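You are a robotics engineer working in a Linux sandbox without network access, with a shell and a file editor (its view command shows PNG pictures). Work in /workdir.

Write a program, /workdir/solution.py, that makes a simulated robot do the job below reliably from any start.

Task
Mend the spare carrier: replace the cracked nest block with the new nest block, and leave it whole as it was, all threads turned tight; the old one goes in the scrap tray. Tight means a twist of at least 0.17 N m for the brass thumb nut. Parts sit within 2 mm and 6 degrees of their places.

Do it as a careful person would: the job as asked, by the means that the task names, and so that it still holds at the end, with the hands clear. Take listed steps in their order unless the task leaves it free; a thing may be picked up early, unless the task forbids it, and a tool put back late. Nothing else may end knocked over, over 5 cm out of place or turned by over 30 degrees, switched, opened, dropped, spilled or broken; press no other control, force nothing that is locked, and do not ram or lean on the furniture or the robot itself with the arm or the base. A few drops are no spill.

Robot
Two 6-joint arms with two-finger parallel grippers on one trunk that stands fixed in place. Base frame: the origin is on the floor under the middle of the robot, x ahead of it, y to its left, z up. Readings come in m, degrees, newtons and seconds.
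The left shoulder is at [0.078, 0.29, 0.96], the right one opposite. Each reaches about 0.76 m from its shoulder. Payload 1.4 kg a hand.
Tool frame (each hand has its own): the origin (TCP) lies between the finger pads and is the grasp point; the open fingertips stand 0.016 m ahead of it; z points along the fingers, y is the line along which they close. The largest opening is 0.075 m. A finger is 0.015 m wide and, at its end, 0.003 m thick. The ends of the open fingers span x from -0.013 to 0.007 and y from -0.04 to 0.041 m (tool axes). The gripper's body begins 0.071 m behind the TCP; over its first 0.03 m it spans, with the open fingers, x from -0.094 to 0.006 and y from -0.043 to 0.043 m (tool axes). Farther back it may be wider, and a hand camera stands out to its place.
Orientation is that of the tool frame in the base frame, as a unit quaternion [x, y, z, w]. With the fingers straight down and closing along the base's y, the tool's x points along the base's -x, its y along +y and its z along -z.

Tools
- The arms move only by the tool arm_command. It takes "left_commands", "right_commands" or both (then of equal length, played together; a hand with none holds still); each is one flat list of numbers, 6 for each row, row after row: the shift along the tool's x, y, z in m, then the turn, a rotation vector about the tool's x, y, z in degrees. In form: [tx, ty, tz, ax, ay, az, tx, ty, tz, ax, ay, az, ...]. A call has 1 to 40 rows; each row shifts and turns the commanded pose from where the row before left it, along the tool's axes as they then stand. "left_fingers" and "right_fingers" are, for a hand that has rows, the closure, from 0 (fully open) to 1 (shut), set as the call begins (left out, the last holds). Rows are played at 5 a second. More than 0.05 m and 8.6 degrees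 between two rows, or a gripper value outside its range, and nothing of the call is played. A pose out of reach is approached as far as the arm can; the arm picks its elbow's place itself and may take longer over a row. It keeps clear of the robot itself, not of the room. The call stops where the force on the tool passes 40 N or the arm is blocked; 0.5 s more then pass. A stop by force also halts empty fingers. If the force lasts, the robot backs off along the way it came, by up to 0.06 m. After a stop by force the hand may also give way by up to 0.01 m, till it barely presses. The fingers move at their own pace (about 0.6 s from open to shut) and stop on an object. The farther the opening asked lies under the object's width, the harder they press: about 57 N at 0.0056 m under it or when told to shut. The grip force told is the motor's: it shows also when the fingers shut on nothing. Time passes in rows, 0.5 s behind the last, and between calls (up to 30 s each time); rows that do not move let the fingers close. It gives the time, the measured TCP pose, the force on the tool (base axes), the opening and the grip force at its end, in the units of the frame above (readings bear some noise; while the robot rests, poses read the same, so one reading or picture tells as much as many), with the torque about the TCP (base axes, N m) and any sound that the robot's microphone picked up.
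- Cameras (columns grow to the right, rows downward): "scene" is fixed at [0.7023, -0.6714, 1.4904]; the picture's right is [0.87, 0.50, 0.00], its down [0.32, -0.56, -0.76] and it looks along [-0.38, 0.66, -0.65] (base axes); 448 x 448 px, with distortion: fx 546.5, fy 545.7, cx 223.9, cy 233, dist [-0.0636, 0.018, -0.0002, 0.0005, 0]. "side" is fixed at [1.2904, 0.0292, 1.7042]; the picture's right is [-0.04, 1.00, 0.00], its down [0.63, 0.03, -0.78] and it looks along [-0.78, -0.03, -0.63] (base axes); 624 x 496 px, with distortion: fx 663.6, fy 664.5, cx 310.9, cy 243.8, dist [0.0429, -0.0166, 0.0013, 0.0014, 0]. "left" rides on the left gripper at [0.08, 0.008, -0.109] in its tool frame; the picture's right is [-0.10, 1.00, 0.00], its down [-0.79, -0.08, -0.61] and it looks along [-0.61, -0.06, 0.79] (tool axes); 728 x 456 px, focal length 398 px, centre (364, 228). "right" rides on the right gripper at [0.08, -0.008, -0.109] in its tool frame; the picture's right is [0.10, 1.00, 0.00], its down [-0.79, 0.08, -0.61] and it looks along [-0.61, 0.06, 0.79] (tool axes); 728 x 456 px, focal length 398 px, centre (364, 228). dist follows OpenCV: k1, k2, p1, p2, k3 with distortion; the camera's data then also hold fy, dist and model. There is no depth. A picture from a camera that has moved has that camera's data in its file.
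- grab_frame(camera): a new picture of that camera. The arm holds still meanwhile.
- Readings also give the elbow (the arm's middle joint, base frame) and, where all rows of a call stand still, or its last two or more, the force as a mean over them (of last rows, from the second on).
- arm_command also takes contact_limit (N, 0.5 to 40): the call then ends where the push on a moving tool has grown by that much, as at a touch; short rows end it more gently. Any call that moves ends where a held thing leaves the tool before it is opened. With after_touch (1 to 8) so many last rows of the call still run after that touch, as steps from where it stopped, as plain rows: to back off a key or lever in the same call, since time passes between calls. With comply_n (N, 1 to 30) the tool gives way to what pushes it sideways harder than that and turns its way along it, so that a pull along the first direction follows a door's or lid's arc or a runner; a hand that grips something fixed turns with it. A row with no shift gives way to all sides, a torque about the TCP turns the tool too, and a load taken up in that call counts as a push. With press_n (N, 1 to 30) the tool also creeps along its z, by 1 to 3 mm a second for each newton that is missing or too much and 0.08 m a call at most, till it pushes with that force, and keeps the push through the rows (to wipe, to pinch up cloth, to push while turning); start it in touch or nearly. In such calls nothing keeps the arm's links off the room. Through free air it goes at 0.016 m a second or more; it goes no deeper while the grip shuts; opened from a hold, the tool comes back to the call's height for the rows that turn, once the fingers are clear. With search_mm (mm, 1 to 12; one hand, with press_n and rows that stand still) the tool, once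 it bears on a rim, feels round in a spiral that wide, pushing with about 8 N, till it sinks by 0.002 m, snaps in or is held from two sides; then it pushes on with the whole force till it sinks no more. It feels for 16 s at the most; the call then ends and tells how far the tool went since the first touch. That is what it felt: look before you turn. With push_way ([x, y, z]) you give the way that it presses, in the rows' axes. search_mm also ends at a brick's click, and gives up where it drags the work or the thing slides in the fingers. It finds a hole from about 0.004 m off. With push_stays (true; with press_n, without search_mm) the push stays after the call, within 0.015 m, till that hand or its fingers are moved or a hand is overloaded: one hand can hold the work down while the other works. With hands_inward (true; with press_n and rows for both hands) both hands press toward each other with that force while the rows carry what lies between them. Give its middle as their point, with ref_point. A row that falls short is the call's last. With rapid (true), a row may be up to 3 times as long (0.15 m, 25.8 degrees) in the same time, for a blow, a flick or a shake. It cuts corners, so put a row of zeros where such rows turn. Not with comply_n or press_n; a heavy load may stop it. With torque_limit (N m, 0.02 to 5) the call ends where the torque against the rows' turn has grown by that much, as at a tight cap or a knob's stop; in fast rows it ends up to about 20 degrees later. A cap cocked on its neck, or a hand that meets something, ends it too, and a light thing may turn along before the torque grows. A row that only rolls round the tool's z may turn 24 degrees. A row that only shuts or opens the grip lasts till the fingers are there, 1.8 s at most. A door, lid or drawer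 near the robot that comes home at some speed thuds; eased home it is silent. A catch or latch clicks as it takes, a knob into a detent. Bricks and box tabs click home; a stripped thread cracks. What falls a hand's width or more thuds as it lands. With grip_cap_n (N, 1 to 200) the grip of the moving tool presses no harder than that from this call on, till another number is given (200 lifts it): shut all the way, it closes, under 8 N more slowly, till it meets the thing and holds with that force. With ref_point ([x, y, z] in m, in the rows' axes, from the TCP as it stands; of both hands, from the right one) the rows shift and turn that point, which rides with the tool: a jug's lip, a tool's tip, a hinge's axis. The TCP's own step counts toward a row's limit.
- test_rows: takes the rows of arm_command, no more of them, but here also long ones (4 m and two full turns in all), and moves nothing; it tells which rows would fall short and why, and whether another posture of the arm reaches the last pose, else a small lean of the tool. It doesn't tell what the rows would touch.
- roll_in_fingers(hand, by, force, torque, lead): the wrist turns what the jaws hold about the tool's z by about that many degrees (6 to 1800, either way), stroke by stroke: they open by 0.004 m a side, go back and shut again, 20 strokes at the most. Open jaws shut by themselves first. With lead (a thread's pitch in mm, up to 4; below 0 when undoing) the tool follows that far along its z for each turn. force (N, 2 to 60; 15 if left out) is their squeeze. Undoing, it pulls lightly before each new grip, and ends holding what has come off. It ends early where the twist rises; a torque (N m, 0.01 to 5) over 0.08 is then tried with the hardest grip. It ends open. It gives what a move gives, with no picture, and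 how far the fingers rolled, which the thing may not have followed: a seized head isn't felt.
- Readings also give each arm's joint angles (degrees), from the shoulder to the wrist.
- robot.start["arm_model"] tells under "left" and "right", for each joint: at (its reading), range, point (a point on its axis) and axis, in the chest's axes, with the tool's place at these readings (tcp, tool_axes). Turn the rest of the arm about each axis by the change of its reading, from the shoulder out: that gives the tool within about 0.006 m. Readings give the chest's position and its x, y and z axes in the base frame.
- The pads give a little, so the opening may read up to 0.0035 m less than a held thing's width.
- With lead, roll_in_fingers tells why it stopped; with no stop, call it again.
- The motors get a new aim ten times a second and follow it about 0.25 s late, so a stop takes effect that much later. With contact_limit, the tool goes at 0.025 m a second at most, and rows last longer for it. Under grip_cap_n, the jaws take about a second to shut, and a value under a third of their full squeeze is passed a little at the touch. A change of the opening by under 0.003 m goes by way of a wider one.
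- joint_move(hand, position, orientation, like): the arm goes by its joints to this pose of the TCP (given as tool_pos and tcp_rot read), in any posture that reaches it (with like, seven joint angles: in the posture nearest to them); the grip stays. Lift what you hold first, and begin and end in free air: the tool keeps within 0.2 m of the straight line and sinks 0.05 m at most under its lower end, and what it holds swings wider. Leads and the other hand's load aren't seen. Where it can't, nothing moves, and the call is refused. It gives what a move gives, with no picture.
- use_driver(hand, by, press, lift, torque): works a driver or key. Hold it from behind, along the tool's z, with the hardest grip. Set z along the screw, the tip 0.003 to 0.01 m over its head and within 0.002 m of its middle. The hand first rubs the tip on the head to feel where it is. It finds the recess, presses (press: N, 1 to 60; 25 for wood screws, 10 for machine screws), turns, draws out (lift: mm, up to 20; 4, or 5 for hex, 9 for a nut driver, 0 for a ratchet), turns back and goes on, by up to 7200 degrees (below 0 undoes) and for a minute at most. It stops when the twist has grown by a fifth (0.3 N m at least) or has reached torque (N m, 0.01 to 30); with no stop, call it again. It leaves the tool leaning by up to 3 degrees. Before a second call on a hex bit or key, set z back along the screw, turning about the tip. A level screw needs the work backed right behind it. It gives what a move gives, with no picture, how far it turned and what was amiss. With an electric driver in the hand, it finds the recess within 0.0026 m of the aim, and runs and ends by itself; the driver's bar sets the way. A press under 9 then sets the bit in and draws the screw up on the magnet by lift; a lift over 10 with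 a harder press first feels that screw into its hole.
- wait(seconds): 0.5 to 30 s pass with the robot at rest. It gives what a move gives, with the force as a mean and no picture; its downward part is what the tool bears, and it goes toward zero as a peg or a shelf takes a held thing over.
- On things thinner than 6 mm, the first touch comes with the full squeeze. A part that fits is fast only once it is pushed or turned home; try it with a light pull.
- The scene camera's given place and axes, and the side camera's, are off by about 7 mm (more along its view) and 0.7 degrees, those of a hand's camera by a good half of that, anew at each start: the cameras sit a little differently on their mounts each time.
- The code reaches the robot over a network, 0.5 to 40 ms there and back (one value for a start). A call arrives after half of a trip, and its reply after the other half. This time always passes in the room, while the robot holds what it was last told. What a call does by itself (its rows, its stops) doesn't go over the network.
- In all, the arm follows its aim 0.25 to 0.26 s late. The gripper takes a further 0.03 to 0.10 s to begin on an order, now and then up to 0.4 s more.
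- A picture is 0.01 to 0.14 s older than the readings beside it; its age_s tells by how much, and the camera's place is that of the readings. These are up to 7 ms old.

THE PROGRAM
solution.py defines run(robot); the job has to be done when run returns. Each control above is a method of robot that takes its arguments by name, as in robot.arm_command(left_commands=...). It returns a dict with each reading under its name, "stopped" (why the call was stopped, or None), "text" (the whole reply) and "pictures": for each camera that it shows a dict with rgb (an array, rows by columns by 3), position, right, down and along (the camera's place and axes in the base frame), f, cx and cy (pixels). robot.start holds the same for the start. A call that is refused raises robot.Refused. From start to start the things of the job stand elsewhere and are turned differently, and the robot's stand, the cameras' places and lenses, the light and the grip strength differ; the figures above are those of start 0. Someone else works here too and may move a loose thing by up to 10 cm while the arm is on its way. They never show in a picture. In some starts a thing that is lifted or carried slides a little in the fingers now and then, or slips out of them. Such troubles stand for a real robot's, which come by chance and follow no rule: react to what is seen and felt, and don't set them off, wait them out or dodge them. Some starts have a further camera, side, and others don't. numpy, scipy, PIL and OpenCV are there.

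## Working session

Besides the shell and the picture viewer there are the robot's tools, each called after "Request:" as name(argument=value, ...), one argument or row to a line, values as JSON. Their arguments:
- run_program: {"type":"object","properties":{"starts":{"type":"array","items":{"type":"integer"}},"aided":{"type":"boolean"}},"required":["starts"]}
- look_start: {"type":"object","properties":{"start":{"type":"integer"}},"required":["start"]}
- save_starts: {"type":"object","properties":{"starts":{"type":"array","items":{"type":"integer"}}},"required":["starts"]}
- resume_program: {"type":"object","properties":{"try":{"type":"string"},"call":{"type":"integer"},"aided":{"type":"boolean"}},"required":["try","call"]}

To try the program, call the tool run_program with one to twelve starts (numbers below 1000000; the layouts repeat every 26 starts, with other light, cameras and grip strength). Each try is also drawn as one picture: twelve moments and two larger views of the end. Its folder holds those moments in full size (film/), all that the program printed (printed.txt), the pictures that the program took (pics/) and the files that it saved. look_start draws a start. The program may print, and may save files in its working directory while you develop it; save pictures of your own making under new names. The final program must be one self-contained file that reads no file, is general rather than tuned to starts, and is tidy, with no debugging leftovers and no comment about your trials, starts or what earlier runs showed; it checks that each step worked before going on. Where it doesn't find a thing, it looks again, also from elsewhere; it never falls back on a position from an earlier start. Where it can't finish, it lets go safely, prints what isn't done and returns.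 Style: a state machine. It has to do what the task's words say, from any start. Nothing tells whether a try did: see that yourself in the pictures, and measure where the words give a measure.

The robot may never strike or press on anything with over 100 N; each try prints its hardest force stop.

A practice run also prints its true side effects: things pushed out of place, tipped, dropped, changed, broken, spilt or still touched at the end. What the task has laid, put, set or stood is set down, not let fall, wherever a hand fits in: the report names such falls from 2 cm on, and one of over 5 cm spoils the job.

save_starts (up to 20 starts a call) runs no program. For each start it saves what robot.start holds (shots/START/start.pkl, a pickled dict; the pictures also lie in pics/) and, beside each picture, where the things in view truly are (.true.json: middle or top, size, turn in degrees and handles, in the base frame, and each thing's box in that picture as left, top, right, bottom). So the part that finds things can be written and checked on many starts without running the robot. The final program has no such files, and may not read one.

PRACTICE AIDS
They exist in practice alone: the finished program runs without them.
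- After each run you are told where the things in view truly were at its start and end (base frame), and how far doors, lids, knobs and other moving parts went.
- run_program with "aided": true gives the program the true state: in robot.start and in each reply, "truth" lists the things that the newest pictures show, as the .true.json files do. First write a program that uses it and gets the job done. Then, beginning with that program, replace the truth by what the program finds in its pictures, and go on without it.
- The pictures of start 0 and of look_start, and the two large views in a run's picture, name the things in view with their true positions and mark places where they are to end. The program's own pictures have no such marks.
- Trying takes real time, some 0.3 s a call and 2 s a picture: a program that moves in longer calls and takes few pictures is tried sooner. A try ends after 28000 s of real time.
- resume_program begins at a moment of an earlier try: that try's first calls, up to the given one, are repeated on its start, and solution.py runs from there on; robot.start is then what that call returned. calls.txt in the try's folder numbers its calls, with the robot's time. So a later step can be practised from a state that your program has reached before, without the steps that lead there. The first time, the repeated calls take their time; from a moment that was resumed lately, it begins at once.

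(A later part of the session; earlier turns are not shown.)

```bash
cd /workdir; for s in 7044 7021 7025; do echo "--- $s"; grep -n -B10 -A3 '^!! [ls]' runs/043_start$s/log.txt | cut -c1-160; done; echo; for d in runs/043*; do echo -n "$d: "; awk '/roll .* hold True Mz/{a=b;b=$7} /nut -?1 seen/{if(b!=""){printf "[%s %s] ",a,b}; a="";b=""}' $d/log.txt; echo; done
```

```text
--- 7044
155-   [221] see left C [456.9  57.2] -0.1 tip [  0.9 -53.6  47.7] op 39.1 
156-   [221] nut -1 seen 4.73 count 4.74 
157-   [221] settle miss [-0.9  1.6 -2.9  0.1  0.2 -0.2] F [-10.3   8.2  -1.8]
158-   [222] settle miss [-2.   0.6 -0.9  0.3  0.3 -0.8] F [-10.3   5.6  -1. ]
159-   [226] settle miss [-0.7  0.4 -1.6  0.1 -0.   0.2] F [-3.7  3.1 -3.2]
160-   [227] jaws 0 -> 22.8 tip [  0.1 -52.4  39.2] F [ 4.1 -2.5  0.6]
161-   [229] settle miss [ 1.  -0.1  1.6 -0.  -0.5  0.2] F [ 5.6 -3.9  1.5]
162-   [230] jaws 0 -> 23.2 tip [  0.1 -52.2  28.9] F [ 9.1 -5.7  2.1]
163-   [235] settle miss [ 0.4 -0.5  2.6 -0.1 -0.3  0.2] F [ 8.3 -4.5  0.5]
164-   [236] jaws 0 -> 23.2 tip [ -0.3 -52.2  28.5] F [ 1.6 -0.5  1.1]
165:!! loosen: the fingers do not get a hold of the nut
166-== loosen end -1 brown call 238 clock 328 real 397
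167-   plan_turns ('left', 15, -110.0, 35.0)
168-   [241] see left C [457.1  57.1] -0.0 tip [  0.4 -51.8  53.3] op 39.1 
--- 7021
160-   [195] see right C [362.9  69. ] 2.5 tip [  3.8 -73.3  52.9] op 32.4 
161-   [195] strap -1 [-0.3 10. ] 
162-   [197] settle miss [-0.5  0.9  1.2  0.  -0.2  0.2] F [-1.5  0.7  1.1]
163-   [198] see right C [362.7  68.8] 2.5 tip [ -0.1 -79.8  33.9] op 32.4 
164-   [199] settle miss [-0.5 -0.6 -0.3  0.  -0.1  0.2] F [-4.6 -3.1  1. ]
165-   [200] see right C [362.   69.1] 2.6 tip [  0.3 -73.4  27.7] op 32.4 
166-   [204] settle miss [ 0.5  0.5  0.7 -0.1 -0.   0.3] F [-4.  -3.5 -1.3]
167-   [205] jaws 0 -> 18.9 tip [  0.9 -69.   22.8] F [-3.4 -3.7 -0.2]
168-   [206] see right C [362.2  69. ] 2.5 tip [ -0.1 -69.3  22.7] op 18.9 
169-   [206] took heel 38 17.3 12.7
170:!! swing_out: the fingers are 0 mm apart, not on the strap
171-   [208] jaws 4.0 -> 4.1 tip [  1.6 -69.3  36.4] F [ 0.3 -0.4 -3.5]
172-== swing_out end -1 brown call 209 clock 307 real 383
173-   [212] see right C [362.3  69.3] 2.6 tip [ -1.6 -69.7  51.8] op 32.9 
--- 7025
193-   [245] see right C [421.4 -83.3] 0.8 tip [ 0.1 -0.2 53.4] op 58.0 
194-   [247] settle miss [ 0.4 -1.   0.3  0.  -0.  -0. ] F [-4.6 -2.8 -1.7]
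195-   [248] see right C [421.6 -83.3] 0.8 tip [ 2.4  1.4 35.1] op 58.0 
196-   [250] settle miss [-0.3 -0.4 -0.5  0.1 -0.2  0.2] F [-4.9 -3.5 -0.2]
197-   [251] jaws 0 -> 43.4 tip [ 3.4  0.  18.5] F [-2.9 -2.   0.4]
198-   [253] held rel [-3.2 -2.1 14.5 -0.5  1.5 -0. ] in hand [  11.5   -0.    28.7   -0.2 -151.3    0.2] 
199-   [254] settle miss [ 1.8  1.4  1.   0.8 -1.1  0.1] F [-1.3 -2.7 -3.3]
200-== scrap end -1 brown call 254 clock 350 real 460
201-   STOP call 255 stopped in row 11 (right hand): the held thing left the tool; the commanded pose is now the measured one | clock: 352.6 left_opening: 0.032
202-   NOTE call 255 stopped in row 11 (right hand): the held thing left the tool; the commanded pose is now the measured one
203:!! scrap: the right arm stopped short: stopped in row 11 (right hand): the held thing left the tool; the commanded pose is now the measured one
204-   [256] jaws 4.0 -> 3.9 tip [-51.8 -53.8  38.5] F [-4.3 -3.3 -1.5]
205-== pick end -1 brown call 259 clock 359 real 470
206-   [260] tray_near [ 402.6 -302.   800. ] 0.0

runs/043_start7020: [0.050 0.090] [0.420 0.440] [0.090 0.170] [0.450 0.320] 
runs/043_start7021: [0.170 0.190] [0.370 0.400] [0.100 0.140] [0.350 0.410] 
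runs/043_start7022: [0.070 0.100] [0.410 0.290] [0.140 0.190] [0.360 0.430] 
runs/043_start7023: [0.070 0.110] [0.330 0.410] [0.080 0.110] [0.360 0.420] 
runs/043_start7024: [0.130 0.080] [0.350 0.390] [0.100 0.120] [0.330 0.420] 
runs/043_start7025: [0.100 0.110] [0.240 0.430] [0.080 0.090] [0.410 0.360] 
runs/043_start7026: [0.070 0.140] [0.340 0.330] [0.090 0.080] [0.380 0.300] 
runs/043_start7027: [0.110 0.120] [0.290 0.410] [0.080 0.140] [0.360 0.440] 
runs/043_start7028: [0.240 0.230] [0.320 0.450] [0.100 0.110] [0.340 0.430] 
runs/043_start7029: [0.080 0.090] [0.250 0.430] [0.060 0.110] [0.330 0.430] 
runs/043_start7030: [0.080 0.070] [0.320 0.330] [0.090 0.090] [0.330 0.370] 
runs/043_start7044: [0.070 0.130] [0.380 0.460] [0.150 0.220] [0.300 0.300] 
```

```bash
cd /workdir; cp solution.py dev/final_d.py; python3 -m pyflakes solution.py 2>&1 | head; python3 -c "import ast;ast.parse(open('solution.py').read());print('parses')"; grep -n "open(\|pickle\|import \|truth\|imwrite\|sys\.\|print(" solution.py; grep -n "#" solution.py | grep -v -- "-----" ; awk 'length>125' solution.py | wc -l; n=$(grep -n "def roll" solution.py | cut -d: -f1); sed -n "$n,+100p" solution.py
```

```text
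python3.13: No module named pyflakes
parses
8:from collections import Counter
9:from types import SimpleNamespace
11:import cv2
12:import numpy as np
13:from scipy.spatial.transform import Rotation
970:        print('Not done: %s.' % '; '.join(self.left_to_do) if self.left_to_do else 'The carrier is mended.')
978:            print('%s: %s' % (key[0], trouble))
1000:                print('%s: %s' % (action.__name__, trouble))
1269:                print('inspect: a strap lies at %.0f degrees and %.0f mm' % (angle, height))
499:    FRICTION = np.radians([0.48, 3.1, 0.8, 0.68, 0.7, 0.65])  # the shoulder's is for a metre of reach
917:LOOSE = 5.3         # mm that a nut is undone: the strap clears its lugs and the nut stays on the thread
918:PITCH = 1.0         # mm of a nut's thread
919:TIGHT = 0.17        # N m
921:SWUNG = 89.0        # degrees that a strap is swung to free the block
922:CARRY = 16.5        # mm over the plate at which a block passes above the pins and below the loosened nuts
923:OVER_TRAY = 39.0    # mm over the scrap tray's floor at which a block passes above its rim
924:LANE = -55.0        # x of the free strip along the front of the plate
925:HOVER = 58.0        # mm over the plate at which the fingertips clear everything on the carrier
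926:OVER_NUT = 11.0     # mm that the open fingers are lifted from a nut before they turn
927:ROOM = 5.0          # degrees that every joint keeps from its limit
4
    def roll(self, grasp, yaw, holding, **options):
        """Turns the hand about the stud: with the thread if it holds the nut, else above it."""
        count, turn = int(abs(yaw - grasp.yaw) / (16 if holding else 20)) + 1, yaw - grasp.yaw
        poses = [self.nut_pose(grasp, grasp.yaw + share * turn, share * turn / 360 * PITCH if holding else OVER_NUT)
                 for share in np.arange(1, count + 1) / count]
        before = self.arm.joints[5]
        try:
            self.arm.move(*poses, swing=24, **options)
        except Trouble:
            turn = np.sign(turn) * abs(np.degrees(self.arm.joints[5] - before))
            raise
        finally:
            grasp.yaw += turn
            self.nut.turned(turn * holding)

    def take_nut(self, grasp, yaw, force):
        """Turns the open fingers to a yaw above the nut, lowers them round it and grips it clear of the strap."""
        arm, grip = self.arm, self.nut_pose(grasp, yaw)
        if abs(grasp.yaw - yaw) > 1:
            self.roll(grasp, yaw, False)
        arm.settle(self.nut_pose(grasp, yaw, OVER_NUT), 4, 8, 3)
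        arm.move(grip, pace=5)
        for _ in range(3):
            arm.settle(grip, 2, 2, 4)
            if np.linalg.norm(arm.miss(grip)[:3]) < 5 * MM:
                arm.jaws(0, force)
                if 20.5 < arm.opening < 26 and abs(arm.miss(grip)[2]) < 4 * MM:
                    return
                arm.jaws(39)
        raise Trouble('the fingers do not get a hold of the nut')

    def release_nut(self, grasp):
        """Lets go of the nut and lifts the fingers clear of the strap and the block; gives the nut's rise as seen."""
        arm = self.arm
        arm.jaws(39)
        arm.move(self.nut_pose(grasp, grasp.yaw, OVER_NUT), pace=5)
        rise = self.bench.nut_rise(self.bench.see(arm), self.end)
        arm.settle(self.nut_pose(grasp, grasp.yaw, OVER_NUT), 4, 4, 4)
        return rise

    def run_nut(self, grasp, goal):
        """Turns the nut, stroke by stroke, to a height over its seat."""
        for _ in range(30):
            wanted = (goal - self.nut.rise) * grasp.way / PITCH * 360
            if wanted < 30:
                return
            self.take_nut(grasp, grasp.start, UNDO_GRIP if grasp.way > 0 and self.nut.rise < 1 else NUT_GRIP)
            self.roll(grasp, grasp.start + grasp.way * min(wanted, abs(grasp.stop - grasp.start)), True)
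            self.nut.seen(self.release_nut(grasp))
        raise Trouble('the thumb nut does not follow the fingers')

    def snug(self, grasp):
        """Tightens by small steps; the twist is the reading less that of the same steps with an empty hand."""
        arm, middle = self.arm, (grasp.start + grasp.stop) / 2
        half = min(45, (grasp.start - grasp.stop) / 2)
        yaws = np.linspace(middle + half, middle - half, 9)
        self.roll(grasp, yaws[0], False)
        arm.settle(self.nut_pose(grasp, yaws[0], OVER_NUT), 2, 2, 4)
        friction = []
        for yaw in yaws[1:]:
            self.roll(grasp, yaw, False, rest=3)
            friction.append(arm.moment[2])
        friction = np.convolve(np.pad(friction, 1, 'edge'), [0.25, 0.5, 0.25], 'valid')
        force = NUT_GRIP
        for _ in range(7):
            self.take_nut(grasp, yaws[0], force)
            twists = [0.0, 0.0]
            for yaw, idle in zip(yaws[1:], friction):
                self.roll(grasp, yaw, True, rest=3)
                twists.append(arm.moment[2] - idle)
                if np.mean(twists[-2:]) > 1.7 * TIGHT or np.median(twists[-4:]) > 1.3 * TIGHT:
                    if (self.release_nut(grasp) or 0) > 1.6:
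                        raise Trouble('the thumb nut is stiff but stands above its seat')
                    self.nut.rise = 0.0
                    return
            self.release_nut(grasp)
            if np.median(twists) > 0.5 * TIGHT:
                force += 7
        raise Trouble('the thumb nut does not get tight')

    # ------------------------------------------------------------ the straps

    def heel_pose(self, grasp, angle, height):
        """The fingers across a strap's heel, leaning outward so that they keep off the nut."""
        strap = self.carrier @ Bench.strap_pose(self.end, angle, height)
        return strap @ grip_pose(0, grasp.out, grasp.up, -90, grasp.pitch)

    def plan_heel(self, angles):
        """The grasp of a strap's heel that leaves the joints room; a flatter one only where the arm is stretched."""
        for least, pitches in ((15, (38, 42, 34)), (ROOM, (38, 42, 34, 46)), (-ROOM, (46, 42, 38, 34))):
            for pitch in pitches:
                grasp = SimpleNamespace(pitch=pitch, out=17.2, up=12.6)
                if self.arm.room(*[self.heel_pose(grasp, angle, z) for angle in angles for z in (0, 40)]) > least:
                    return grasp
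        return None

    def swing(self, goal, rest):
        """Takes a strap by its heel, lifts it against the nut, swings it to an angle and lays it down."""
        bench, end = self.bench, self.end
        arm = self.use(OWN_HAND[end])
        grasp = self.plan_heel((0, 45, 90))
```

Request:
run_program(
  starts=[9007,9008,9009,9010,9011,9012,9013,9014,9015,9016,9020,9024],
)

```text
start 9007: the program ran to its end; ended at 888 s after 632 calls; force stops 0; side effects: none; picture: runs/044_start9007/film.png
truly, at the start (base frame, m): new nest block middle [0.51, 0.178, 0.819], turned -106.0 degrees; strap clamp middle [0.468, 0.012, 0.838], turned -90.0 degrees; strap clamp middle [0.468, -0.092, 0.838], turned -90.0 degrees; brass thumb nut middle [0.468, 0.012, 0.851], turned -90.0 degrees; brass thumb nut middle [0.468, -0.092, 0.851], turned -90.0 degrees; cracked nest block middle [0.468, -0.04, 0.836], turned -90.0 degrees; scrap tray top [0.468, -0.25, 0.804], turned -90.0 degrees; scrap tray middle [0.468, -0.25, 0.816], turned -90.0 degrees; spare carrier middle [0.468, -0.04, 0.828], turned -90.0 degrees; spare part tray middle [0.506, 0.179, 0.804], turned -106.0 degrees; timer dial middle [0.644, -0.13, 0.859], turned to -60.0 degrees (shut -60.0, open 60.0); start button middle [0.642, -0.225, 0.853], slid to -0.0 (shut 0.0, open 0.003); emergency stop button middle [0.66, 0.178, 0.881], slid to 0.0 (shut 0.0, open 0.007)
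truly, at the end (base frame, m): new nest block middle [0.464, -0.04, 0.836], turned -90.0 degrees; strap clamp middle [0.465, 0.012, 0.838], turned -90.0 degrees; strap clamp middle [0.464, -0.093, 0.838], turned -92.0 degrees; brass thumb nut middle [0.465, 0.012, 0.851], turned -117.0 degrees; brass thumb nut middle [0.464, -0.092, 0.851], turned -115.0 degrees; cracked nest block middle [0.466, -0.25, 0.818], turned -90.0 degrees; scrap tray top [0.468, -0.25, 0.804], turned -90.0 degrees; scrap tray middle [0.468, -0.25, 0.816], turned -90.0 degrees; spare part tray middle [0.506, 0.179, 0.804], turned -106.0 degrees
truly, parts that move: timer dial turns from -60 (shut) to 60 (open) degrees: -60 at the start, -60 to -60 on the way, -60 at the end; start button slides from 0 (shut) to 3 (open) mm: -0 at the start, -0 to -0 on the way, -0 at the end; emergency stop button slides from 0 (shut) to 7 (open) mm: 0 at the start, 0 to 0 on the way, 0 at the end; store button slides from 0 (shut) to 3 (open) mm: -0 at the start, -0 to -0 on the way, -0 at the end; trim dial turns from -90 (shut) to 90 (open) degrees: 0 at the start, 0 to 0 on the way, 0 at the end; test button slides from 0 (shut) to 3 (open) mm: -0 at the start, -0 to -0 on the way, -0 at the end; feed button slides from 0 (shut) to 3 (open) mm: -0 at the start, -0 to -0 on the way, -0 at the end; return button slides from 0 (shut) to 3 (open) mm: -0 at the start, -0 to -0 on the way, -0 at the end
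The carrier is mended.

start 9008: the program ran to its end; ended at 807 s after 546 calls; force stops 0; side effects: none; picture: runs/044_start9008/film.png
truly, at the start (base frame, m): new nest block middle [0.39, 0.258, 0.819], turned -68.0 degrees; strap clamp middle [0.418, 0.062, 0.838], turned -90.0 degrees; strap clamp middle [0.418, -0.042, 0.838], turned -90.0 degrees; brass thumb nut middle [0.418, 0.062, 0.851], turned -90.0 degrees; brass thumb nut middle [0.418, -0.042, 0.851], turned -90.0 degrees; cracked nest block middle [0.418, 0.01, 0.836], turned -90.0 degrees; scrap tray top [0.418, -0.2, 0.804], turned -90.0 degrees; scrap tray middle [0.418, -0.2, 0.816], turned -90.0 degrees; spare part tray middle [0.393, 0.239, 0.804], turned -104.0 degrees; spare carrier middle [0.418, 0.01, 0.828], turned -90.0 degrees; start button middle [0.592, -0.175, 0.853], slid to -0.0 (shut 0.0, open 0.003); timer dial middle [0.594, -0.08, 0.859], turned to -60.0 degrees (shut -60.0, open 60.0); emergency stop button middle [0.61, 0.228, 0.881], slid to 0.0 (shut 0.0, open 0.007); feed button middle [0.594, 0.295, 0.855], slid to -0.0 (shut 0.0, open 0.003); green pass box middle [0.63, 0.125, 0.817], turned -88.0 degrees; return button middle [0.594, 0.348, 0.855], slid to -0.0 (shut 0.0, open 0.003)
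truly, at the end (base frame, m): new nest block middle [0.413, 0.01, 0.836], turned -91.0 degrees; strap clamp middle [0.414, 0.061, 0.838], turned -90.0 degrees; strap clamp middle [0.413, -0.043, 0.838], turned -91.0 degrees; brass thumb nut middle [0.414, 0.061, 0.851], turned -118.0 degrees; brass thumb nut middle [0.413, -0.043, 0.851], turned -118.0 degrees; cracked nest block middle [0.412, -0.202, 0.818], turned -90.0 degrees; scrap tray top [0.418, -0.2, 0.804], turned -90.0 degrees; spare part tray middle [0.393, 0.239, 0.804], turned -104.0 degrees; scrap tray middle [0.418, -0.2, 0.816], turned -90.0 degrees; store button middle [0.592, 0.478, 0.843], slid to -0.0 (shut 0.0, open 0.003); test button middle [0.592, 0.445, 0.843], slid to -0.0 (shut 0.0, open 0.003); trim dial middle [0.6, 0.532, 0.849], turned to 0.0 degrees (shut -90.0, open 90.0); return button middle [0.594, 0.348, 0.855], slid to -0.0 (shut 0.0, open 0.003); feed button middle [0.594, 0.295, 0.855], slid to -0.0 (shut 0.0, open 0.003); nest switch middle [0.645, 0.35, 0.861], turned to 0.0 degrees (shut 0.0, open 90.0); sensor module middle [0.62, 0.623, 0.819], turned -89.0 degrees
truly, parts that move: start button slides from 0 (shut) to 3 (open) mm: -0 at the start, -0 to -0 on the way, -0 at the end; timer dial turns from -60 (shut) to 60 (open) degrees: -60 at the start, -60 to -60 on the way, -60 at the end; emergency stop button slides from 0 (shut) to 7 (open) mm: 0 at the start, 0 to 0 on the way, 0 at the end; feed button slides from 0 (shut) to 3 (open) mm: -0 at the start, -0 to -0 on the way, -0 at the end; return button slides from 0 (shut) to 3 (open) mm: -0 at the start, -0 to -0 on the way, -0 at the end; store button slides from 0 (shut) to 3 (open) mm: -0 at the start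, -0 to -0 on the way, -0 at the end; test button slides from 0 (shut) to 3 (open) mm: -0 at the start, -0 to -0 on the way, -0 at the end; trim dial turns from -90 (shut) to 90 (open) degrees: 0 at the start, 0 to 0 on the way, 0 at the end
The carrier is mended.

start 9009: the program ran to its end; ended at 893 s after 626 calls; force stops 0; side effects: none; picture: runs/044_start9009/film.png
truly, at the start (base frame, m): new nest block middle [0.433, 0.077, 0.819], turned -92.0 degrees; strap clamp middle [0.468, -0.038, 0.838], turned -90.0 degrees; strap clamp middle [0.468, -0.142, 0.838], turned -90.0 degrees; brass thumb nut middle [0.468, -0.038, 0.851], turned -90.0 degrees; brass thumb nut middle [0.468, -0.142, 0.851], turned -90.0 degrees; cracked nest block middle [0.468, -0.09, 0.836], turned -90.0 degrees; scrap tray top [0.468, -0.3, 0.804], turned -90.0 degrees; spare carrier middle [0.468, -0.09, 0.828], turned -90.0 degrees; scrap tray middle [0.468, -0.3, 0.816], turned -90.0 degrees; spare part tray middle [0.468, 0.09, 0.804], turned -103.0 degrees; return button middle [0.644, 0.248, 0.855], slid to -0.0 (shut 0.0, open 0.003); test button middle [0.642, 0.345, 0.843], slid to -0.0 (shut 0.0, open 0.003); store button middle [0.642, 0.378, 0.843], slid to -0.0 (shut 0.0, open 0.003); feed button middle [0.644, 0.195, 0.855], slid to -0.0 (shut 0.0, open 0.003); timer dial middle [0.644, -0.18, 0.859], turned to -60.0 degrees (shut -60.0, open 60.0); trim dial middle [0.65, 0.432, 0.849], turned to 0.0 degrees (shut -90.0, open 90.0)
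truly, at the end (base frame, m): new nest block middle [0.467, -0.091, 0.836], turned -91.0 degrees; strap clamp middle [0.467, -0.038, 0.838], turned -91.0 degrees; strap clamp middle [0.466, -0.143, 0.838], turned -92.0 degrees; brass thumb nut middle [0.467, -0.039, 0.851], turned -118.0 degrees; brass thumb nut middle [0.465, -0.143, 0.851], turned -116.0 degrees; cracked nest block middle [0.466, -0.301, 0.818], turned -90.0 degrees; scrap tray top [0.468, -0.3, 0.804], turned -90.0 degrees; scrap tray middle [0.468, -0.3, 0.816], turned -90.0 degrees; trim dial middle [0.65, 0.432, 0.849], turned to 0.0 degrees (shut -90.0, open 90.0); store button middle [0.642, 0.378, 0.843], slid to -0.0 (shut 0.0, open 0.003)
truly, parts that move: return button slides from 0 (shut) to 3 (open) mm: -0 at the start, -0 to -0 on the way, -0 at the end; test button slides from 0 (shut) to 3 (open) mm: -0 at the start, -0 to -0 on the way, -0 at the end; store button slides from 0 (shut) to 3 (open) mm: -0 at the start, -0 to -0 on the way, -0 at the end; feed button slides from 0 (shut) to 3 (open) mm: -0 at the start, -0 to -0 on the way, -0 at the end; timer dial turns from -60 (shut) to 60 (open) degrees: -60 at the start, -60 to -60 on the way, -60 at the end; trim dial turns from -90 (shut) to 90 (open) degrees: 0 at the start, 0 to 0 on the way, 0 at the end; start button slides from 0 (shut) to 3 (open) mm: -0 at the start, -0 to -0 on the way, -0 at the end; emergency stop button slides from 0 (shut) to 7 (open) mm: 0 at the start, 0 to 0 on the way, 0 at the end
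The carrier is mended.

start 9010: the program ran to its end; ended at 839 s after 583 calls; force stops 0; side effects: none; picture: runs/044_start9010/film.png
truly, at the start (base frame, m): new nest block middle [0.452, 0.301, 0.819], turned -75.0 degrees; strap clamp middle [0.418, 0.162, 0.838], turned -90.0 degrees; strap clamp middle [0.418, 0.058, 0.838], turned -90.0 degrees; brass thumb nut middle [0.418, 0.162, 0.851], turned -90.0 degrees; brass thumb nut middle [0.418, 0.058, 0.851], turned -90.0 degrees; cracked nest block middle [0.418, 0.11, 0.836], turned -90.0 degrees; scrap tray top [0.418, -0.1, 0.804], turned -90.0 degrees; scrap tray middle [0.418, -0.1, 0.816], turned -90.0 degrees; spare part tray middle [0.448, 0.3, 0.804], turned -75.0 degrees; spare carrier middle [0.418, 0.11, 0.828], turned -90.0 degrees; start button middle [0.592, -0.075, 0.853], slid to -0.0 (shut 0.0, open 0.003); emergency stop button middle [0.61, 0.328, 0.881], slid to 0.0 (shut 0.0, open 0.007); curing box cord middle [0.721, -0.152, 0.823]; feed button middle [0.594, 0.395, 0.855], slid to -0.0 (shut 0.0, open 0.003); timer dial middle [0.594, 0.02, 0.859], turned to -60.0 degrees (shut -60.0, open 60.0); curing box plug middle [0.76, -0.165, 0.856], turned -90.0 degrees
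truly, at the end (base frame, m): new nest block middle [0.415, 0.111, 0.836], turned -89.0 degrees; strap clamp middle [0.414, 0.163, 0.838], turned -91.0 degrees; strap clamp middle [0.417, 0.058, 0.838], turned -89.0 degrees; brass thumb nut middle [0.414, 0.163, 0.851], turned -113.0 degrees; brass thumb nut middle [0.417, 0.059, 0.851], turned -113.0 degrees; cracked nest block middle [0.417, -0.102, 0.818], turned -90.0 degrees; scrap tray top [0.418, -0.1, 0.804], turned -90.0 degrees; spare part tray middle [0.448, 0.3, 0.804], turned -75.0 degrees; return button middle [0.594, 0.448, 0.855], slid to -0.0 (shut 0.0, open 0.003); feed button middle [0.594, 0.395, 0.855], slid to -0.0 (shut 0.0, open 0.003); test button middle [0.592, 0.545, 0.843], slid to -0.0 (shut 0.0, open 0.003); store button middle [0.592, 0.578, 0.843], slid to -0.0 (shut 0.0, open 0.003); emergency stop button middle [0.61, 0.328, 0.881], slid to 0.0 (shut 0.0, open 0.007); nest switch middle [0.645, 0.45, 0.861], turned to 0.0 degrees (shut 0.0, open 90.0); spare carrier middle [0.415, 0.111, 0.828], turned -89.0 degrees
truly, parts that move: start button slides from 0 (shut) to 3 (open) mm: -0 at the start, -0 to -0 on the way, -0 at the end; emergency stop button slides from 0 (shut) to 7 (open) mm: 0 at the start, 0 to 0 on the way, 0 at the end; feed button slides from 0 (shut) to 3 (open) mm: -0 at the start, -0 to -0 on the way, -0 at the end; timer dial turns from -60 (shut) to 60 (open) degrees: -60 at the start, -60 to -60 on the way, -60 at the end; return button slides from 0 (shut) to 3 (open) mm: -0 at the start, -0 to -0 on the way, -0 at the end; test button slides from 0 (shut) to 3 (open) mm: -0 at the start, -0 to -0 on the way, -0 at the end; store button slides from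 0 (shut) to 3 (open) mm: -0 at the start, -0 to -0 on the way, -0 at the end; trim dial turns from -90 (shut) to 90 (open) degrees: 0 at the start, 0 to 0 on the way, 0 at the end
The carrier is mended.

start 9011: the program ran to its end; ended at 913 s after 673 calls; force stops 0; side effects: none; picture: runs/044_start9011/film.png
truly, at the start (base frame, m): new nest block middle [0.518, 0.165, 0.819], turned -109.0 degrees; strap clamp middle [0.468, 0.012, 0.838], turned -90.0 degrees; strap clamp middle [0.468, -0.092, 0.838], turned -90.0 degrees; brass thumb nut middle [0.468, 0.012, 0.851], turned -90.0 degrees; brass thumb nut middle [0.468, -0.092, 0.851], turned -90.0 degrees; cracked nest block middle [0.468, -0.04, 0.836], turned -90.0 degrees; scrap tray top [0.468, -0.25, 0.804], turned -90.0 degrees; spare carrier middle [0.468, -0.04, 0.828], turned -90.0 degrees; scrap tray middle [0.468, -0.25, 0.816], turned -90.0 degrees; spare part tray middle [0.514, 0.166, 0.804], turned -109.0 degrees; timer dial middle [0.644, -0.13, 0.859], turned to -60.0 degrees (shut -60.0, open 60.0); start button middle [0.642, -0.225, 0.853], slid to -0.0 (shut 0.0, open 0.003); emergency stop button middle [0.66, 0.178, 0.881], slid to 0.0 (shut 0.0, open 0.007)
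truly, at the end (base frame, m): new nest block middle [0.466, -0.041, 0.836], turned -90.0 degrees; strap clamp middle [0.467, 0.012, 0.838], turned -90.0 degrees; strap clamp middle [0.465, -0.093, 0.838], turned -89.0 degrees; brass thumb nut middle [0.466, 0.011, 0.851], turned -116.0 degrees; brass thumb nut middle [0.465, -0.093, 0.851], turned -114.0 degrees; cracked nest block middle [0.465, -0.25, 0.818], turned -90.0 degrees; scrap tray top [0.468, -0.25, 0.804], turned -90.0 degrees; scrap tray middle [0.468, -0.25, 0.816], turned -90.0 degrees; store button middle [0.642, 0.428, 0.843], slid to -0.0 (shut 0.0, open 0.003); trim dial middle [0.65, 0.482, 0.849], turned to 0.0 degrees (shut -90.0, open 90.0); test button middle [0.642, 0.395, 0.843], slid to -0.0 (shut 0.0, open 0.003)
truly, parts that move: timer dial turns from -60 (shut) to 60 (open) degrees: -60 at the start, -60 to -60 on the way, -60 at the end; start button slides from 0 (shut) to 3 (open) mm: -0 at the start, -0 to -0 on the way, -0 at the end; emergency stop button slides from 0 (shut) to 7 (open) mm: 0 at the start, 0 to 0 on the way, 0 at the end; store button slides from 0 (shut) to 3 (open) mm: -0 at the start, -0 to -0 on the way, -0 at the end; trim dial turns from -90 (shut) to 90 (open) degrees: 0 at the start, 0 to 0 on the way, 0 at the end; test button slides from 0 (shut) to 3 (open) mm: -0 at the start, -0 to -0 on the way, -0 at the end; feed button slides from 0 (shut) to 3 (open) mm: -0 at the start, -0 to -0 on the way, -0 at the end; return button slides from 0 (shut) to 3 (open) mm: -0 at the start, -0 to -0 on the way, -0 at the end
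The carrier is mended.

start 9012: the program ran to its end; ended at 933 s after 668 calls; force stops 0; side effects: none; picture: runs/044_start9012/film.png
truly, at the start (base frame, m): new nest block middle [0.566, 0.299, 0.814], turned 119.0 degrees; strap clamp middle [0.468, 0.112, 0.838], turned -90.0 degrees; strap clamp middle [0.468, 0.008, 0.838], turned -90.0 degrees; brass thumb nut middle [0.468, 0.112, 0.851], turned -90.0 degrees; brass thumb nut middle [0.468, 0.008, 0.851], turned -90.0 degrees; cracked nest block middle [0.468, 0.06, 0.836], turned -90.0 degrees; scrap tray top [0.468, -0.15, 0.804], turned -90.0 degrees; spare carrier middle [0.468, 0.06, 0.828], turned -90.0 degrees; spare part tray middle [0.468, 0.265, 0.804], turned -90.0 degrees; scrap tray middle [0.468, -0.15, 0.816], turned -90.0 degrees; emergency stop button middle [0.66, 0.278, 0.881], slid to 0.0 (shut 0.0, open 0.007); start button middle [0.642, -0.125, 0.853], slid to -0.0 (shut 0.0, open 0.003); timer dial middle [0.644, -0.03, 0.859], turned to -60.0 degrees (shut -60.0, open 60.0); feed button middle [0.644, 0.345, 0.855], slid to -0.0 (shut 0.0, open 0.003); green pass box middle [0.68, 0.175, 0.817], turned -88.0 degrees
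truly, at the end (base frame, m): new nest block middle [0.464, 0.06, 0.836], turned 89.0 degrees; strap clamp middle [0.464, 0.113, 0.838], turned -89.0 degrees; strap clamp middle [0.465, 0.008, 0.838], turned -90.0 degrees; brass thumb nut middle [0.464, 0.112, 0.851], turned -113.0 degrees; brass thumb nut middle [0.464, 0.008, 0.851], turned -118.0 degrees; cracked nest block middle [0.468, -0.15, 0.818], turned -91.0 degrees; scrap tray top [0.468, -0.15, 0.804], turned -90.0 degrees; spare part tray middle [0.468, 0.265, 0.804], turned -90.0 degrees; test button middle [0.642, 0.495, 0.843], slid to -0.0 (shut 0.0, open 0.003); scrap tray middle [0.468, -0.15, 0.816], turned -90.0 degrees; return button middle [0.644, 0.398, 0.855], slid to -0.0 (shut 0.0, open 0.003); store button middle [0.642, 0.528, 0.843], slid to -0.0 (shut 0.0, open 0.003); feed button middle [0.644, 0.345, 0.855], slid to -0.0 (shut 0.0, open 0.003)
truly, parts that move: emergency stop button slides from 0 (shut) to 7 (open) mm: 0 at the start, 0 to 0 on the way, 0 at the end; start button slides from 0 (shut) to 3 (open) mm: -0 at the start, -0 to -0 on the way, -0 at the end; timer dial turns from -60 (shut) to 60 (open) degrees: -60 at the start, -60 to -60 on the way, -60 at the end; feed button slides from 0 (shut) to 3 (open) mm: -0 at the start, -0 to -0 on the way, -0 at the end; test button slides from 0 (shut) to 3 (open) mm: -0 at the start, -0 to -0 on the way, -0 at the end; return button slides from 0 (shut) to 3 (open) mm: -0 at the start, -0 to -0 on the way, -0 at the end; store button slides from 0 (shut) to 3 (open) mm: -0 at the start, -0 to -0 on the way, -0 at the end; curing box lid turns from 0 (shut) to 105 (open) degrees: -0 at the start, -0 to -0 on the way, -0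 at the end
The carrier is mended.

start 9013: the program ran to its end; ended at 854 s after 595 calls; force stops 0; side effects: none; picture: runs/044_start9013/film.png
truly, at the start (base frame, m): new nest block middle [0.456, 0.277, 0.819], turned 24.0 degrees; strap clamp middle [0.418, 0.112, 0.838], turned -90.0 degrees; strap clamp middle [0.418, 0.008, 0.838], turned -90.0 degrees; brass thumb nut middle [0.418, 0.112, 0.851], turned -90.0 degrees; brass thumb nut middle [0.418, 0.008, 0.851], turned -90.0 degrees; cracked nest block middle [0.418, 0.06, 0.836], turned -90.0 degrees; scrap tray top [0.418, -0.15, 0.804], turned -90.0 degrees; spare carrier middle [0.418, 0.06, 0.828], turned -90.0 degrees; scrap tray middle [0.418, -0.15, 0.816], turned -90.0 degrees; spare part tray middle [0.475, 0.276, 0.804], turned -73.0 degrees; emergency stop button middle [0.61, 0.278, 0.881], slid to 0.0 (shut 0.0, open 0.007); timer dial middle [0.594, -0.03, 0.859], turned to -60.0 degrees (shut -60.0, open 60.0); start button middle [0.592, -0.125, 0.853], slid to -0.0 (shut 0.0, open 0.003); feed button middle [0.594, 0.345, 0.855], slid to -0.0 (shut 0.0, open 0.003); green pass box middle [0.63, 0.175, 0.817], turned -88.0 degrees; return button middle [0.594, 0.398, 0.855], slid to -0.0 (shut 0.0, open 0.003)
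truly, at the end (base frame, m): new nest block middle [0.414, 0.061, 0.836], turned 90.0 degrees; strap clamp middle [0.413, 0.113, 0.838], turned -89.0 degrees; strap clamp middle [0.414, 0.008, 0.838], turned -90.0 degrees; brass thumb nut middle [0.413, 0.113, 0.851], turned -113.0 degrees; brass thumb nut middle [0.414, 0.009, 0.851], turned -115.0 degrees; cracked nest block middle [0.416, -0.153, 0.818], turned -91.0 degrees; scrap tray top [0.418, -0.15, 0.804], turned -90.0 degrees; spare part tray middle [0.475, 0.276, 0.804], turned -73.0 degrees; return button middle [0.594, 0.398, 0.855], slid to -0.0 (shut 0.0, open 0.003); feed button middle [0.594, 0.345, 0.855], slid to -0.0 (shut 0.0, open 0.003); scrap tray middle [0.418, -0.15, 0.816], turned -90.0 degrees; emergency stop button middle [0.61, 0.278, 0.881], slid to 0.0 (shut 0.0, open 0.007); nest switch middle [0.645, 0.4, 0.861], turned to 0.0 degrees (shut 0.0, open 90.0)
truly, parts that move: emergency stop button slides from 0 (shut) to 7 (open) mm: 0 at the start, 0 to 0 on the way, 0 at the end; timer dial turns from -60 (shut) to 60 (open) degrees: -60 at the start, -60 to -60 on the way, -60 at the end; start button slides from 0 (shut) to 3 (open) mm: -0 at the start, -0 to -0 on the way, -0 at the end; feed button slides from 0 (shut) to 3 (open) mm: -0 at the start, -0 to -0 on the way, -0 at the end; return button slides from 0 (shut) to 3 (open) mm: -0 at the start, -0 to -0 on the way, -0 at the end; test button slides from 0 (shut) to 3 (open) mm: -0 at the start, -0 to -0 on the way, -0 at the end; store button slides from 0 (shut) to 3 (open) mm: -0 at the start, -0 to -0 on the way, -0 at the end; nest switch turns from 0 (shut) to 90 (open) degrees: 0 at the start, 0 to 0 on the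 way, 0 at the end
The carrier is mended.

start 9014: the program ran to its end; ended at 816 s after 558 calls; force stops 0; side effects: none; picture: runs/044_start9014/film.png
truly, at the start (base frame, m): new nest block middle [0.464, 0.21, 0.819], turned -10.0 degrees; strap clamp middle [0.418, 0.012, 0.838], turned -90.0 degrees; strap clamp middle [0.418, -0.092, 0.838], turned -90.0 degrees; brass thumb nut middle [0.418, 0.012, 0.851], turned -90.0 degrees; brass thumb nut middle [0.418, -0.092, 0.851], turned -90.0 degrees; cracked nest block middle [0.418, -0.04, 0.836], turned -90.0 degrees; scrap tray top [0.418, -0.25, 0.804], turned -90.0 degrees; scrap tray middle [0.418, -0.25, 0.816], turned -90.0 degrees; spare carrier middle [0.418, -0.04, 0.828], turned -90.0 degrees; timer dial middle [0.594, -0.13, 0.859], turned to -60.0 degrees (shut -60.0, open 60.0); start button middle [0.592, -0.225, 0.853], slid to -0.0 (shut 0.0, open 0.003); store button middle [0.592, 0.428, 0.843], slid to -0.0 (shut 0.0, open 0.003); test button middle [0.592, 0.395, 0.843], slid to -0.0 (shut 0.0, open 0.003); trim dial middle [0.6, 0.482, 0.849], turned to 0.0 degrees (shut -90.0, open 90.0); return button middle [0.594, 0.298, 0.855], slid to -0.0 (shut 0.0, open 0.003); spare part tray middle [0.474, 0.177, 0.804], turned -99.0 degrees
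truly, at the end (base frame, m): new nest block middle [0.414, -0.041, 0.836], turned -91.0 degrees; strap clamp middle [0.414, 0.012, 0.838], turned -93.0 degrees; strap clamp middle [0.413, -0.094, 0.838], turned -91.0 degrees; brass thumb nut middle [0.414, 0.011, 0.851], turned -116.0 degrees; brass thumb nut middle [0.413, -0.093, 0.851], turned -118.0 degrees; cracked nest block middle [0.414, -0.25, 0.818], turned -92.0 degrees; scrap tray top [0.418, -0.25, 0.804], turned -90.0 degrees; scrap tray middle [0.418, -0.25, 0.816], turned -90.0 degrees; store button middle [0.592, 0.428, 0.843], slid to -0.0 (shut 0.0, open 0.003); trim dial middle [0.6, 0.482, 0.849], turned to 0.0 degrees (shut -90.0, open 90.0); test button middle [0.592, 0.395, 0.843], slid to -0.0 (shut 0.0, open 0.003); return button middle [0.594, 0.298, 0.855], slid to -0.0 (shut 0.0, open 0.003); spare part tray middle [0.474, 0.177, 0.804], turned -99.0 degrees; feed button middle [0.594, 0.245, 0.855], slid to -0.0 (shut 0.0, open 0.003)
truly, parts that move: timer dial turns from -60 (shut) to 60 (open) degrees: -60 at the start, -60 to -60 on the way, -60 at the end; start button slides from 0 (shut) to 3 (open) mm: -0 at the start, -0 to -0 on the way, -0 at the end; store button slides from 0 (shut) to 3 (open) mm: -0 at the start, -0 to -0 on the way, -0 at the end; test button slides from 0 (shut) to 3 (open) mm: -0 at the start, -0 to -0 on the way, -0 at the end; trim dial turns from -90 (shut) to 90 (open) degrees: 0 at the start, 0 to 0 on the way, 0 at the end; return button slides from 0 (shut) to 3 (open) mm: -0 at the start, -0 to -0 on the way, -0 at the end; feed button slides from 0 (shut) to 3 (open) mm: -0 at the start, -0 to -0 on the way, -0 at the end; emergency stop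 button slides from 0 (shut) to 7 (open) mm: 0 at the start, 0 to 0 on the way, 0 at the end
The carrier is mended.

start 9015: the program ran to its end; ended at 813 s after 550 calls; force stops 0; side effects: pl scrap was pushed out of place; picture: runs/044_start9015/film.png
truly, at the start (base frame, m): new nest block middle [0.371, 0.315, 0.819], turned 106.0 degrees; strap clamp middle [0.368, 0.112, 0.838], turned -90.0 degrees; strap clamp middle [0.368, 0.008, 0.838], turned -90.0 degrees; brass thumb nut middle [0.368, 0.112, 0.851], turned -90.0 degrees; brass thumb nut middle [0.368, 0.008, 0.851], turned -90.0 degrees; cracked nest block middle [0.368, 0.06, 0.836], turned -90.0 degrees; scrap tray top [0.368, -0.15, 0.804], turned -90.0 degrees; scrap tray middle [0.368, -0.15, 0.816], turned -90.0 degrees; start button middle [0.542, -0.125, 0.853], slid to -0.0 (shut 0.0, open 0.003); spare carrier middle [0.368, 0.06, 0.828], turned -90.0 degrees; spare part tray middle [0.38, 0.3, 0.804], turned -64.0 degrees; curing box cord middle [0.671, -0.202, 0.823]; timer dial middle [0.544, -0.03, 0.859], turned to -60.0 degrees (shut -60.0, open 60.0); curing box middle [0.615, -0.075, 0.828], turned -90.0 degrees; curing box plug middle [0.71, -0.215, 0.856], turned -90.0 degrees; emergency stop button middle [0.56, 0.278, 0.881], slid to 0.0 (shut 0.0, open 0.007)
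truly, at the end (base frame, m): new nest block middle [0.365, 0.061, 0.836], turned 91.0 degrees; strap clamp middle [0.364, 0.113, 0.838], turned -91.0 degrees; strap clamp middle [0.366, 0.008, 0.838], turned -90.0 degrees; brass thumb nut middle [0.364, 0.113, 0.851], turned -118.0 degrees; brass thumb nut middle [0.366, 0.009, 0.851], turned -116.0 degrees; cracked nest block middle [0.387, -0.26, 0.818], turned -91.0 degrees; scrap tray top [0.394, -0.257, 0.804], turned -90.0 degrees; spare part tray middle [0.38, 0.3, 0.804], turned -64.0 degrees; scrap tray middle [0.394, -0.257, 0.816], turned -90.0 degrees; test button middle [0.542, 0.495, 0.843], slid to -0.0 (shut 0.0, open 0.003); return button middle [0.544, 0.398, 0.855], slid to -0.0 (shut 0.0, open 0.003); store button middle [0.542, 0.528, 0.843], slid to -0.0 (shut 0.0, open 0.003); feed button middle [0.544, 0.345, 0.855], slid to -0.0 (shut 0.0, open 0.003); trim dial middle [0.55, 0.582, 0.849], turned to 0.0 degrees (shut -90.0, open 90.0); nest switch middle [0.595, 0.4, 0.861], turned to 0.0 degrees (shut 0.0, open 90.0); emergency stop button middle [0.56, 0.278, 0.881], slid to 0.0 (shut 0.0, open 0.007)
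truly, parts that move: start button slides from 0 (shut) to 3 (open) mm: -0 at the start, -0 to -0 on the way, -0 at the end; timer dial turns from -60 (shut) to 60 (open) degrees: -60 at the start, -60 to -60 on the way, -60 at the end; emergency stop button slides from 0 (shut) to 7 (open) mm: 0 at the start, 0 to 0 on the way, 0 at the end; curing box lid turns from 0 (shut) to 105 (open) degrees: -0 at the start, -0 to -0 on the way, -0 at the end; test button slides from 0 (shut) to 3 (open) mm: -0 at the start, -0 to -0 on the way, -0 at the end; return button slides from 0 (shut) to 3 (open) mm: -0 at the start, -0 to -0 on the way, -0 at the end; store button slides from 0 (shut) to 3 (open) mm: -0 at the start, -0 to -0 on the way, -0 at the end; feed button slides from 0 (shut) to 3 (open) mm: -0 at the start, -0 to -0 on the way, -0 at the end
The carrier is mended.

start 9016: the program ran to its end; ended at 801 s after 556 calls; force stops 0; side effects: none; picture: runs/044_start9016/film.png
truly, at the start (base frame, m): new nest block middle [0.386, 0.196, 0.819], turned -90.0 degrees; strap clamp middle [0.418, 0.012, 0.838], turned -90.0 degrees; strap clamp middle [0.418, -0.092, 0.838], turned -90.0 degrees; brass thumb nut middle [0.418, 0.012, 0.851], turned -90.0 degrees; brass thumb nut middle [0.418, -0.092, 0.851], turned -90.0 degrees; cracked nest block middle [0.418, -0.04, 0.836], turned -90.0 degrees; scrap tray top [0.418, -0.25, 0.804], turned -90.0 degrees; spare carrier middle [0.418, -0.04, 0.828], turned -90.0 degrees; spare part tray middle [0.382, 0.196, 0.804], turned -90.0 degrees; scrap tray middle [0.418, -0.25, 0.816], turned -90.0 degrees; timer dial middle [0.594, -0.13, 0.859], turned to -60.0 degrees (shut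 -60.0, open 60.0); start button middle [0.592, -0.225, 0.853], slid to -0.0 (shut 0.0, open 0.003); emergency stop button middle [0.61, 0.178, 0.881], slid to 0.0 (shut 0.0, open 0.007); feed button middle [0.594, 0.245, 0.855], slid to -0.0 (shut 0.0, open 0.003); red reject box middle [0.634, -0.025, 0.817], turned -93.0 degrees; curing box middle [0.665, -0.175, 0.828], turned -90.0 degrees
truly, at the end (base frame, m): new nest block middle [0.416, -0.04, 0.836], turned -90.0 degrees; strap clamp middle [0.416, 0.012, 0.838], turned -92.0 degrees; strap clamp middle [0.415, -0.092, 0.838], turned -88.0 degrees; brass thumb nut middle [0.416, 0.012, 0.851], turned -115.0 degrees; brass thumb nut middle [0.416, -0.092, 0.851], turned -111.0 degrees; cracked nest block middle [0.413, -0.249, 0.818], turned -90.0 degrees; scrap tray top [0.418, -0.25, 0.804], turned -90.0 degrees; scrap tray middle [0.418, -0.25, 0.816], turned -90.0 degrees; spare part tray middle [0.382, 0.196, 0.804], turned -90.0 degrees; store button middle [0.592, 0.428, 0.843], slid to -0.0 (shut 0.0, open 0.003); trim dial middle [0.6, 0.482, 0.849], turned to 0.0 degrees (shut -90.0, open 90.0); test button middle [0.592, 0.395, 0.843], slid to -0.0 (shut 0.0, open 0.003); return button middle [0.594, 0.298, 0.855], slid to -0.0 (shut 0.0, open 0.003); feed button middle [0.594, 0.245, 0.855], slid to -0.0 (shut 0.0, open 0.003)
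truly, parts that move: timer dial turns from -60 (shut) to 60 (open) degrees: -60 at the start, -60 to -60 on the way, -60 at the end; start button slides from 0 (shut) to 3 (open) mm: -0 at the start, -0 to -0 on the way, -0 at the end; emergency stop button slides from 0 (shut) to 7 (open) mm: 0 at the start, 0 to 0 on the way, 0 at the end; feed button slides from 0 (shut) to 3 (open) mm: -0 at the start, -0 to -0 on the way, -0 at the end; store button slides from 0 (shut) to 3 (open) mm: -0 at the start, -0 to -0 on the way, -0 at the end; test button slides from 0 (shut) to 3 (open) mm: -0 at the start, -0 to -0 on the way, -0 at the end; trim dial turns from -90 (shut) to 90 (open) degrees: 0 at the start, 0 to 0 on the way, 0 at the end; return button slides from 0 (shut) to 3 (open) mm: -0 at the start, -0 to -0 on the way, -0 at the end
The carrier is mended.

start 9020: the program ran to its end; ended at 902 s after 646 calls; force stops 0; side effects: none; picture: runs/044_start9020/film.png
truly, at the start (base frame, m): new nest block middle [0.398, 0.208, 0.814], turned 91.0 degrees; strap clamp middle [0.468, 0.112, 0.838], turned -90.0 degrees; strap clamp middle [0.468, 0.008, 0.838], turned -90.0 degrees; brass thumb nut middle [0.468, 0.112, 0.851], turned -90.0 degrees; brass thumb nut middle [0.468, 0.008, 0.851], turned -90.0 degrees; cracked nest block middle [0.468, 0.06, 0.836], turned -90.0 degrees; scrap tray top [0.468, -0.15, 0.804], turned -90.0 degrees; scrap tray middle [0.468, -0.15, 0.816], turned -90.0 degrees; spare part tray middle [0.48, 0.279, 0.804], turned -88.0 degrees; spare carrier middle [0.468, 0.06, 0.828], turned -90.0 degrees; emergency stop button middle [0.66, 0.278, 0.881], slid to 0.0 (shut 0.0, open 0.007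); start button middle [0.642, -0.125, 0.853], slid to -0.0 (shut 0.0, open 0.003); timer dial middle [0.644, -0.03, 0.859], turned to -60.0 degrees (shut -60.0, open 60.0); feed button middle [0.644, 0.345, 0.855], slid to -0.0 (shut 0.0, open 0.003)
truly, at the end (base frame, m): new nest block middle [0.465, 0.061, 0.836], turned 89.0 degrees; strap clamp middle [0.465, 0.113, 0.838], turned -89.0 degrees; strap clamp middle [0.465, 0.008, 0.838], turned -90.0 degrees; brass thumb nut middle [0.465, 0.112, 0.851], turned -117.0 degrees; brass thumb nut middle [0.465, 0.009, 0.851], turned -116.0 degrees; cracked nest block middle [0.465, -0.15, 0.818], turned -91.0 degrees; scrap tray top [0.468, -0.15, 0.804], turned -90.0 degrees; spare part tray middle [0.48, 0.279, 0.804], turned -88.0 degrees; test button middle [0.642, 0.495, 0.843], slid to -0.0 (shut 0.0, open 0.003); return button middle [0.644, 0.398, 0.855], slid to -0.0 (shut 0.0, open 0.003); store button middle [0.642, 0.528, 0.843], slid to -0.0 (shut 0.0, open 0.003); feed button middle [0.644, 0.345, 0.855], slid to -0.0 (shut 0.0, open 0.003); scrap tray middle [0.468, -0.15, 0.816], turned -90.0 degrees; trim dial middle [0.65, 0.582, 0.849], turned to 0.0 degrees (shut -90.0, open 90.0)
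truly, parts that move: emergency stop button slides from 0 (shut) to 7 (open) mm: 0 at the start, 0 to 0 on the way, 0 at the end; start button slides from 0 (shut) to 3 (open) mm: -0 at the start, -0 to -0 on the way, -0 at the end; timer dial turns from -60 (shut) to 60 (open) degrees: -60 at the start, -60 to -60 on the way, -60 at the end; feed button slides from 0 (shut) to 3 (open) mm: -0 at the start, -0 to -0 on the way, -0 at the end; test button slides from 0 (shut) to 3 (open) mm: -0 at the start, -0 to -0 on the way, -0 at the end; return button slides from 0 (shut) to 3 (open) mm: -0 at the start, -0 to -0 on the way, -0 at the end; store button slides from 0 (shut) to 3 (open) mm: -0 at the start, -0 to -0 on the way, -0 at the end; trim dial turns from -90 (shut) to 90 (open) degrees: 0 at the start, 0 to 0 on the way, 0 at the end
The carrier is mended.

start 9024: the program ran to its end; ended at 1015 s after 740 calls; force stops 0; side effects: none; picture: runs/044_start9024/film.png
truly, at the start (base frame, m): new nest block middle [0.526, 0.327, 0.819], turned -107.0 degrees; strap clamp middle [0.518, 0.162, 0.838], turned -90.0 degrees; strap clamp middle [0.518, 0.058, 0.838], turned -90.0 degrees; brass thumb nut middle [0.518, 0.162, 0.851], turned -90.0 degrees; brass thumb nut middle [0.518, 0.058, 0.851], turned -90.0 degrees; cracked nest block middle [0.518, 0.11, 0.836], turned -90.0 degrees; scrap tray top [0.518, -0.1, 0.804], turned -90.0 degrees; scrap tray middle [0.518, -0.1, 0.816], turned -90.0 degrees; spare carrier middle [0.518, 0.11, 0.828], turned -90.0 degrees; spare part tray middle [0.545, 0.324, 0.804], turned -92.0 degrees; start button middle [0.692, -0.075, 0.853], slid to -0.0 (shut 0.0, open 0.003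); timer dial middle [0.694, 0.02, 0.859], turned to -60.0 degrees (shut -60.0, open 60.0)
truly, at the end (base frame, m): new nest block middle [0.513, 0.111, 0.836], turned -89.0 degrees; strap clamp middle [0.512, 0.164, 0.838], turned -89.0 degrees; strap clamp middle [0.514, 0.059, 0.838], turned -90.0 degrees; brass thumb nut middle [0.511, 0.163, 0.851], turned -114.0 degrees; brass thumb nut middle [0.514, 0.059, 0.851], turned -115.0 degrees; cracked nest block middle [0.523, -0.091, 0.818], turned -120.0 degrees; scrap tray top [0.518, -0.1, 0.804], turned -90.0 degrees; spare part tray middle [0.545, 0.324, 0.804], turned -92.0 degrees
truly, parts that move: start button slides from 0 (shut) to 3 (open) mm: -0 at the start, -0 to -0 on the way, -0 at the end; timer dial turns from -60 (shut) to 60 (open) degrees: -60 at the start, -60 to -60 on the way, -60 at the end; emergency stop button slides from 0 (shut) to 7 (open) mm: 0 at the start, 0 to 0 on the way, 0 at the end; feed button slides from 0 (shut) to 3 (open) mm: -0 at the start, -0 to -0 on the way, -0 at the end; main switch turns from 0 (shut) to 90 (open) degrees: 90 at the start, 90 to 90 on the way, 90 at the end; curing box lid turns from 0 (shut) to 105 (open) degrees: -0 at the start, -0 to -0 on the way, -0 at the end; nest switch turns from 0 (shut) to 90 (open) degrees: 0 at the start, 0 to 0 on the way, 0 at the end; store button slides from 0 (shut) to 3 (open) mm: -0 at the start, -0 to -0 on the way, -0 at the end
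The carrier is mended.
```

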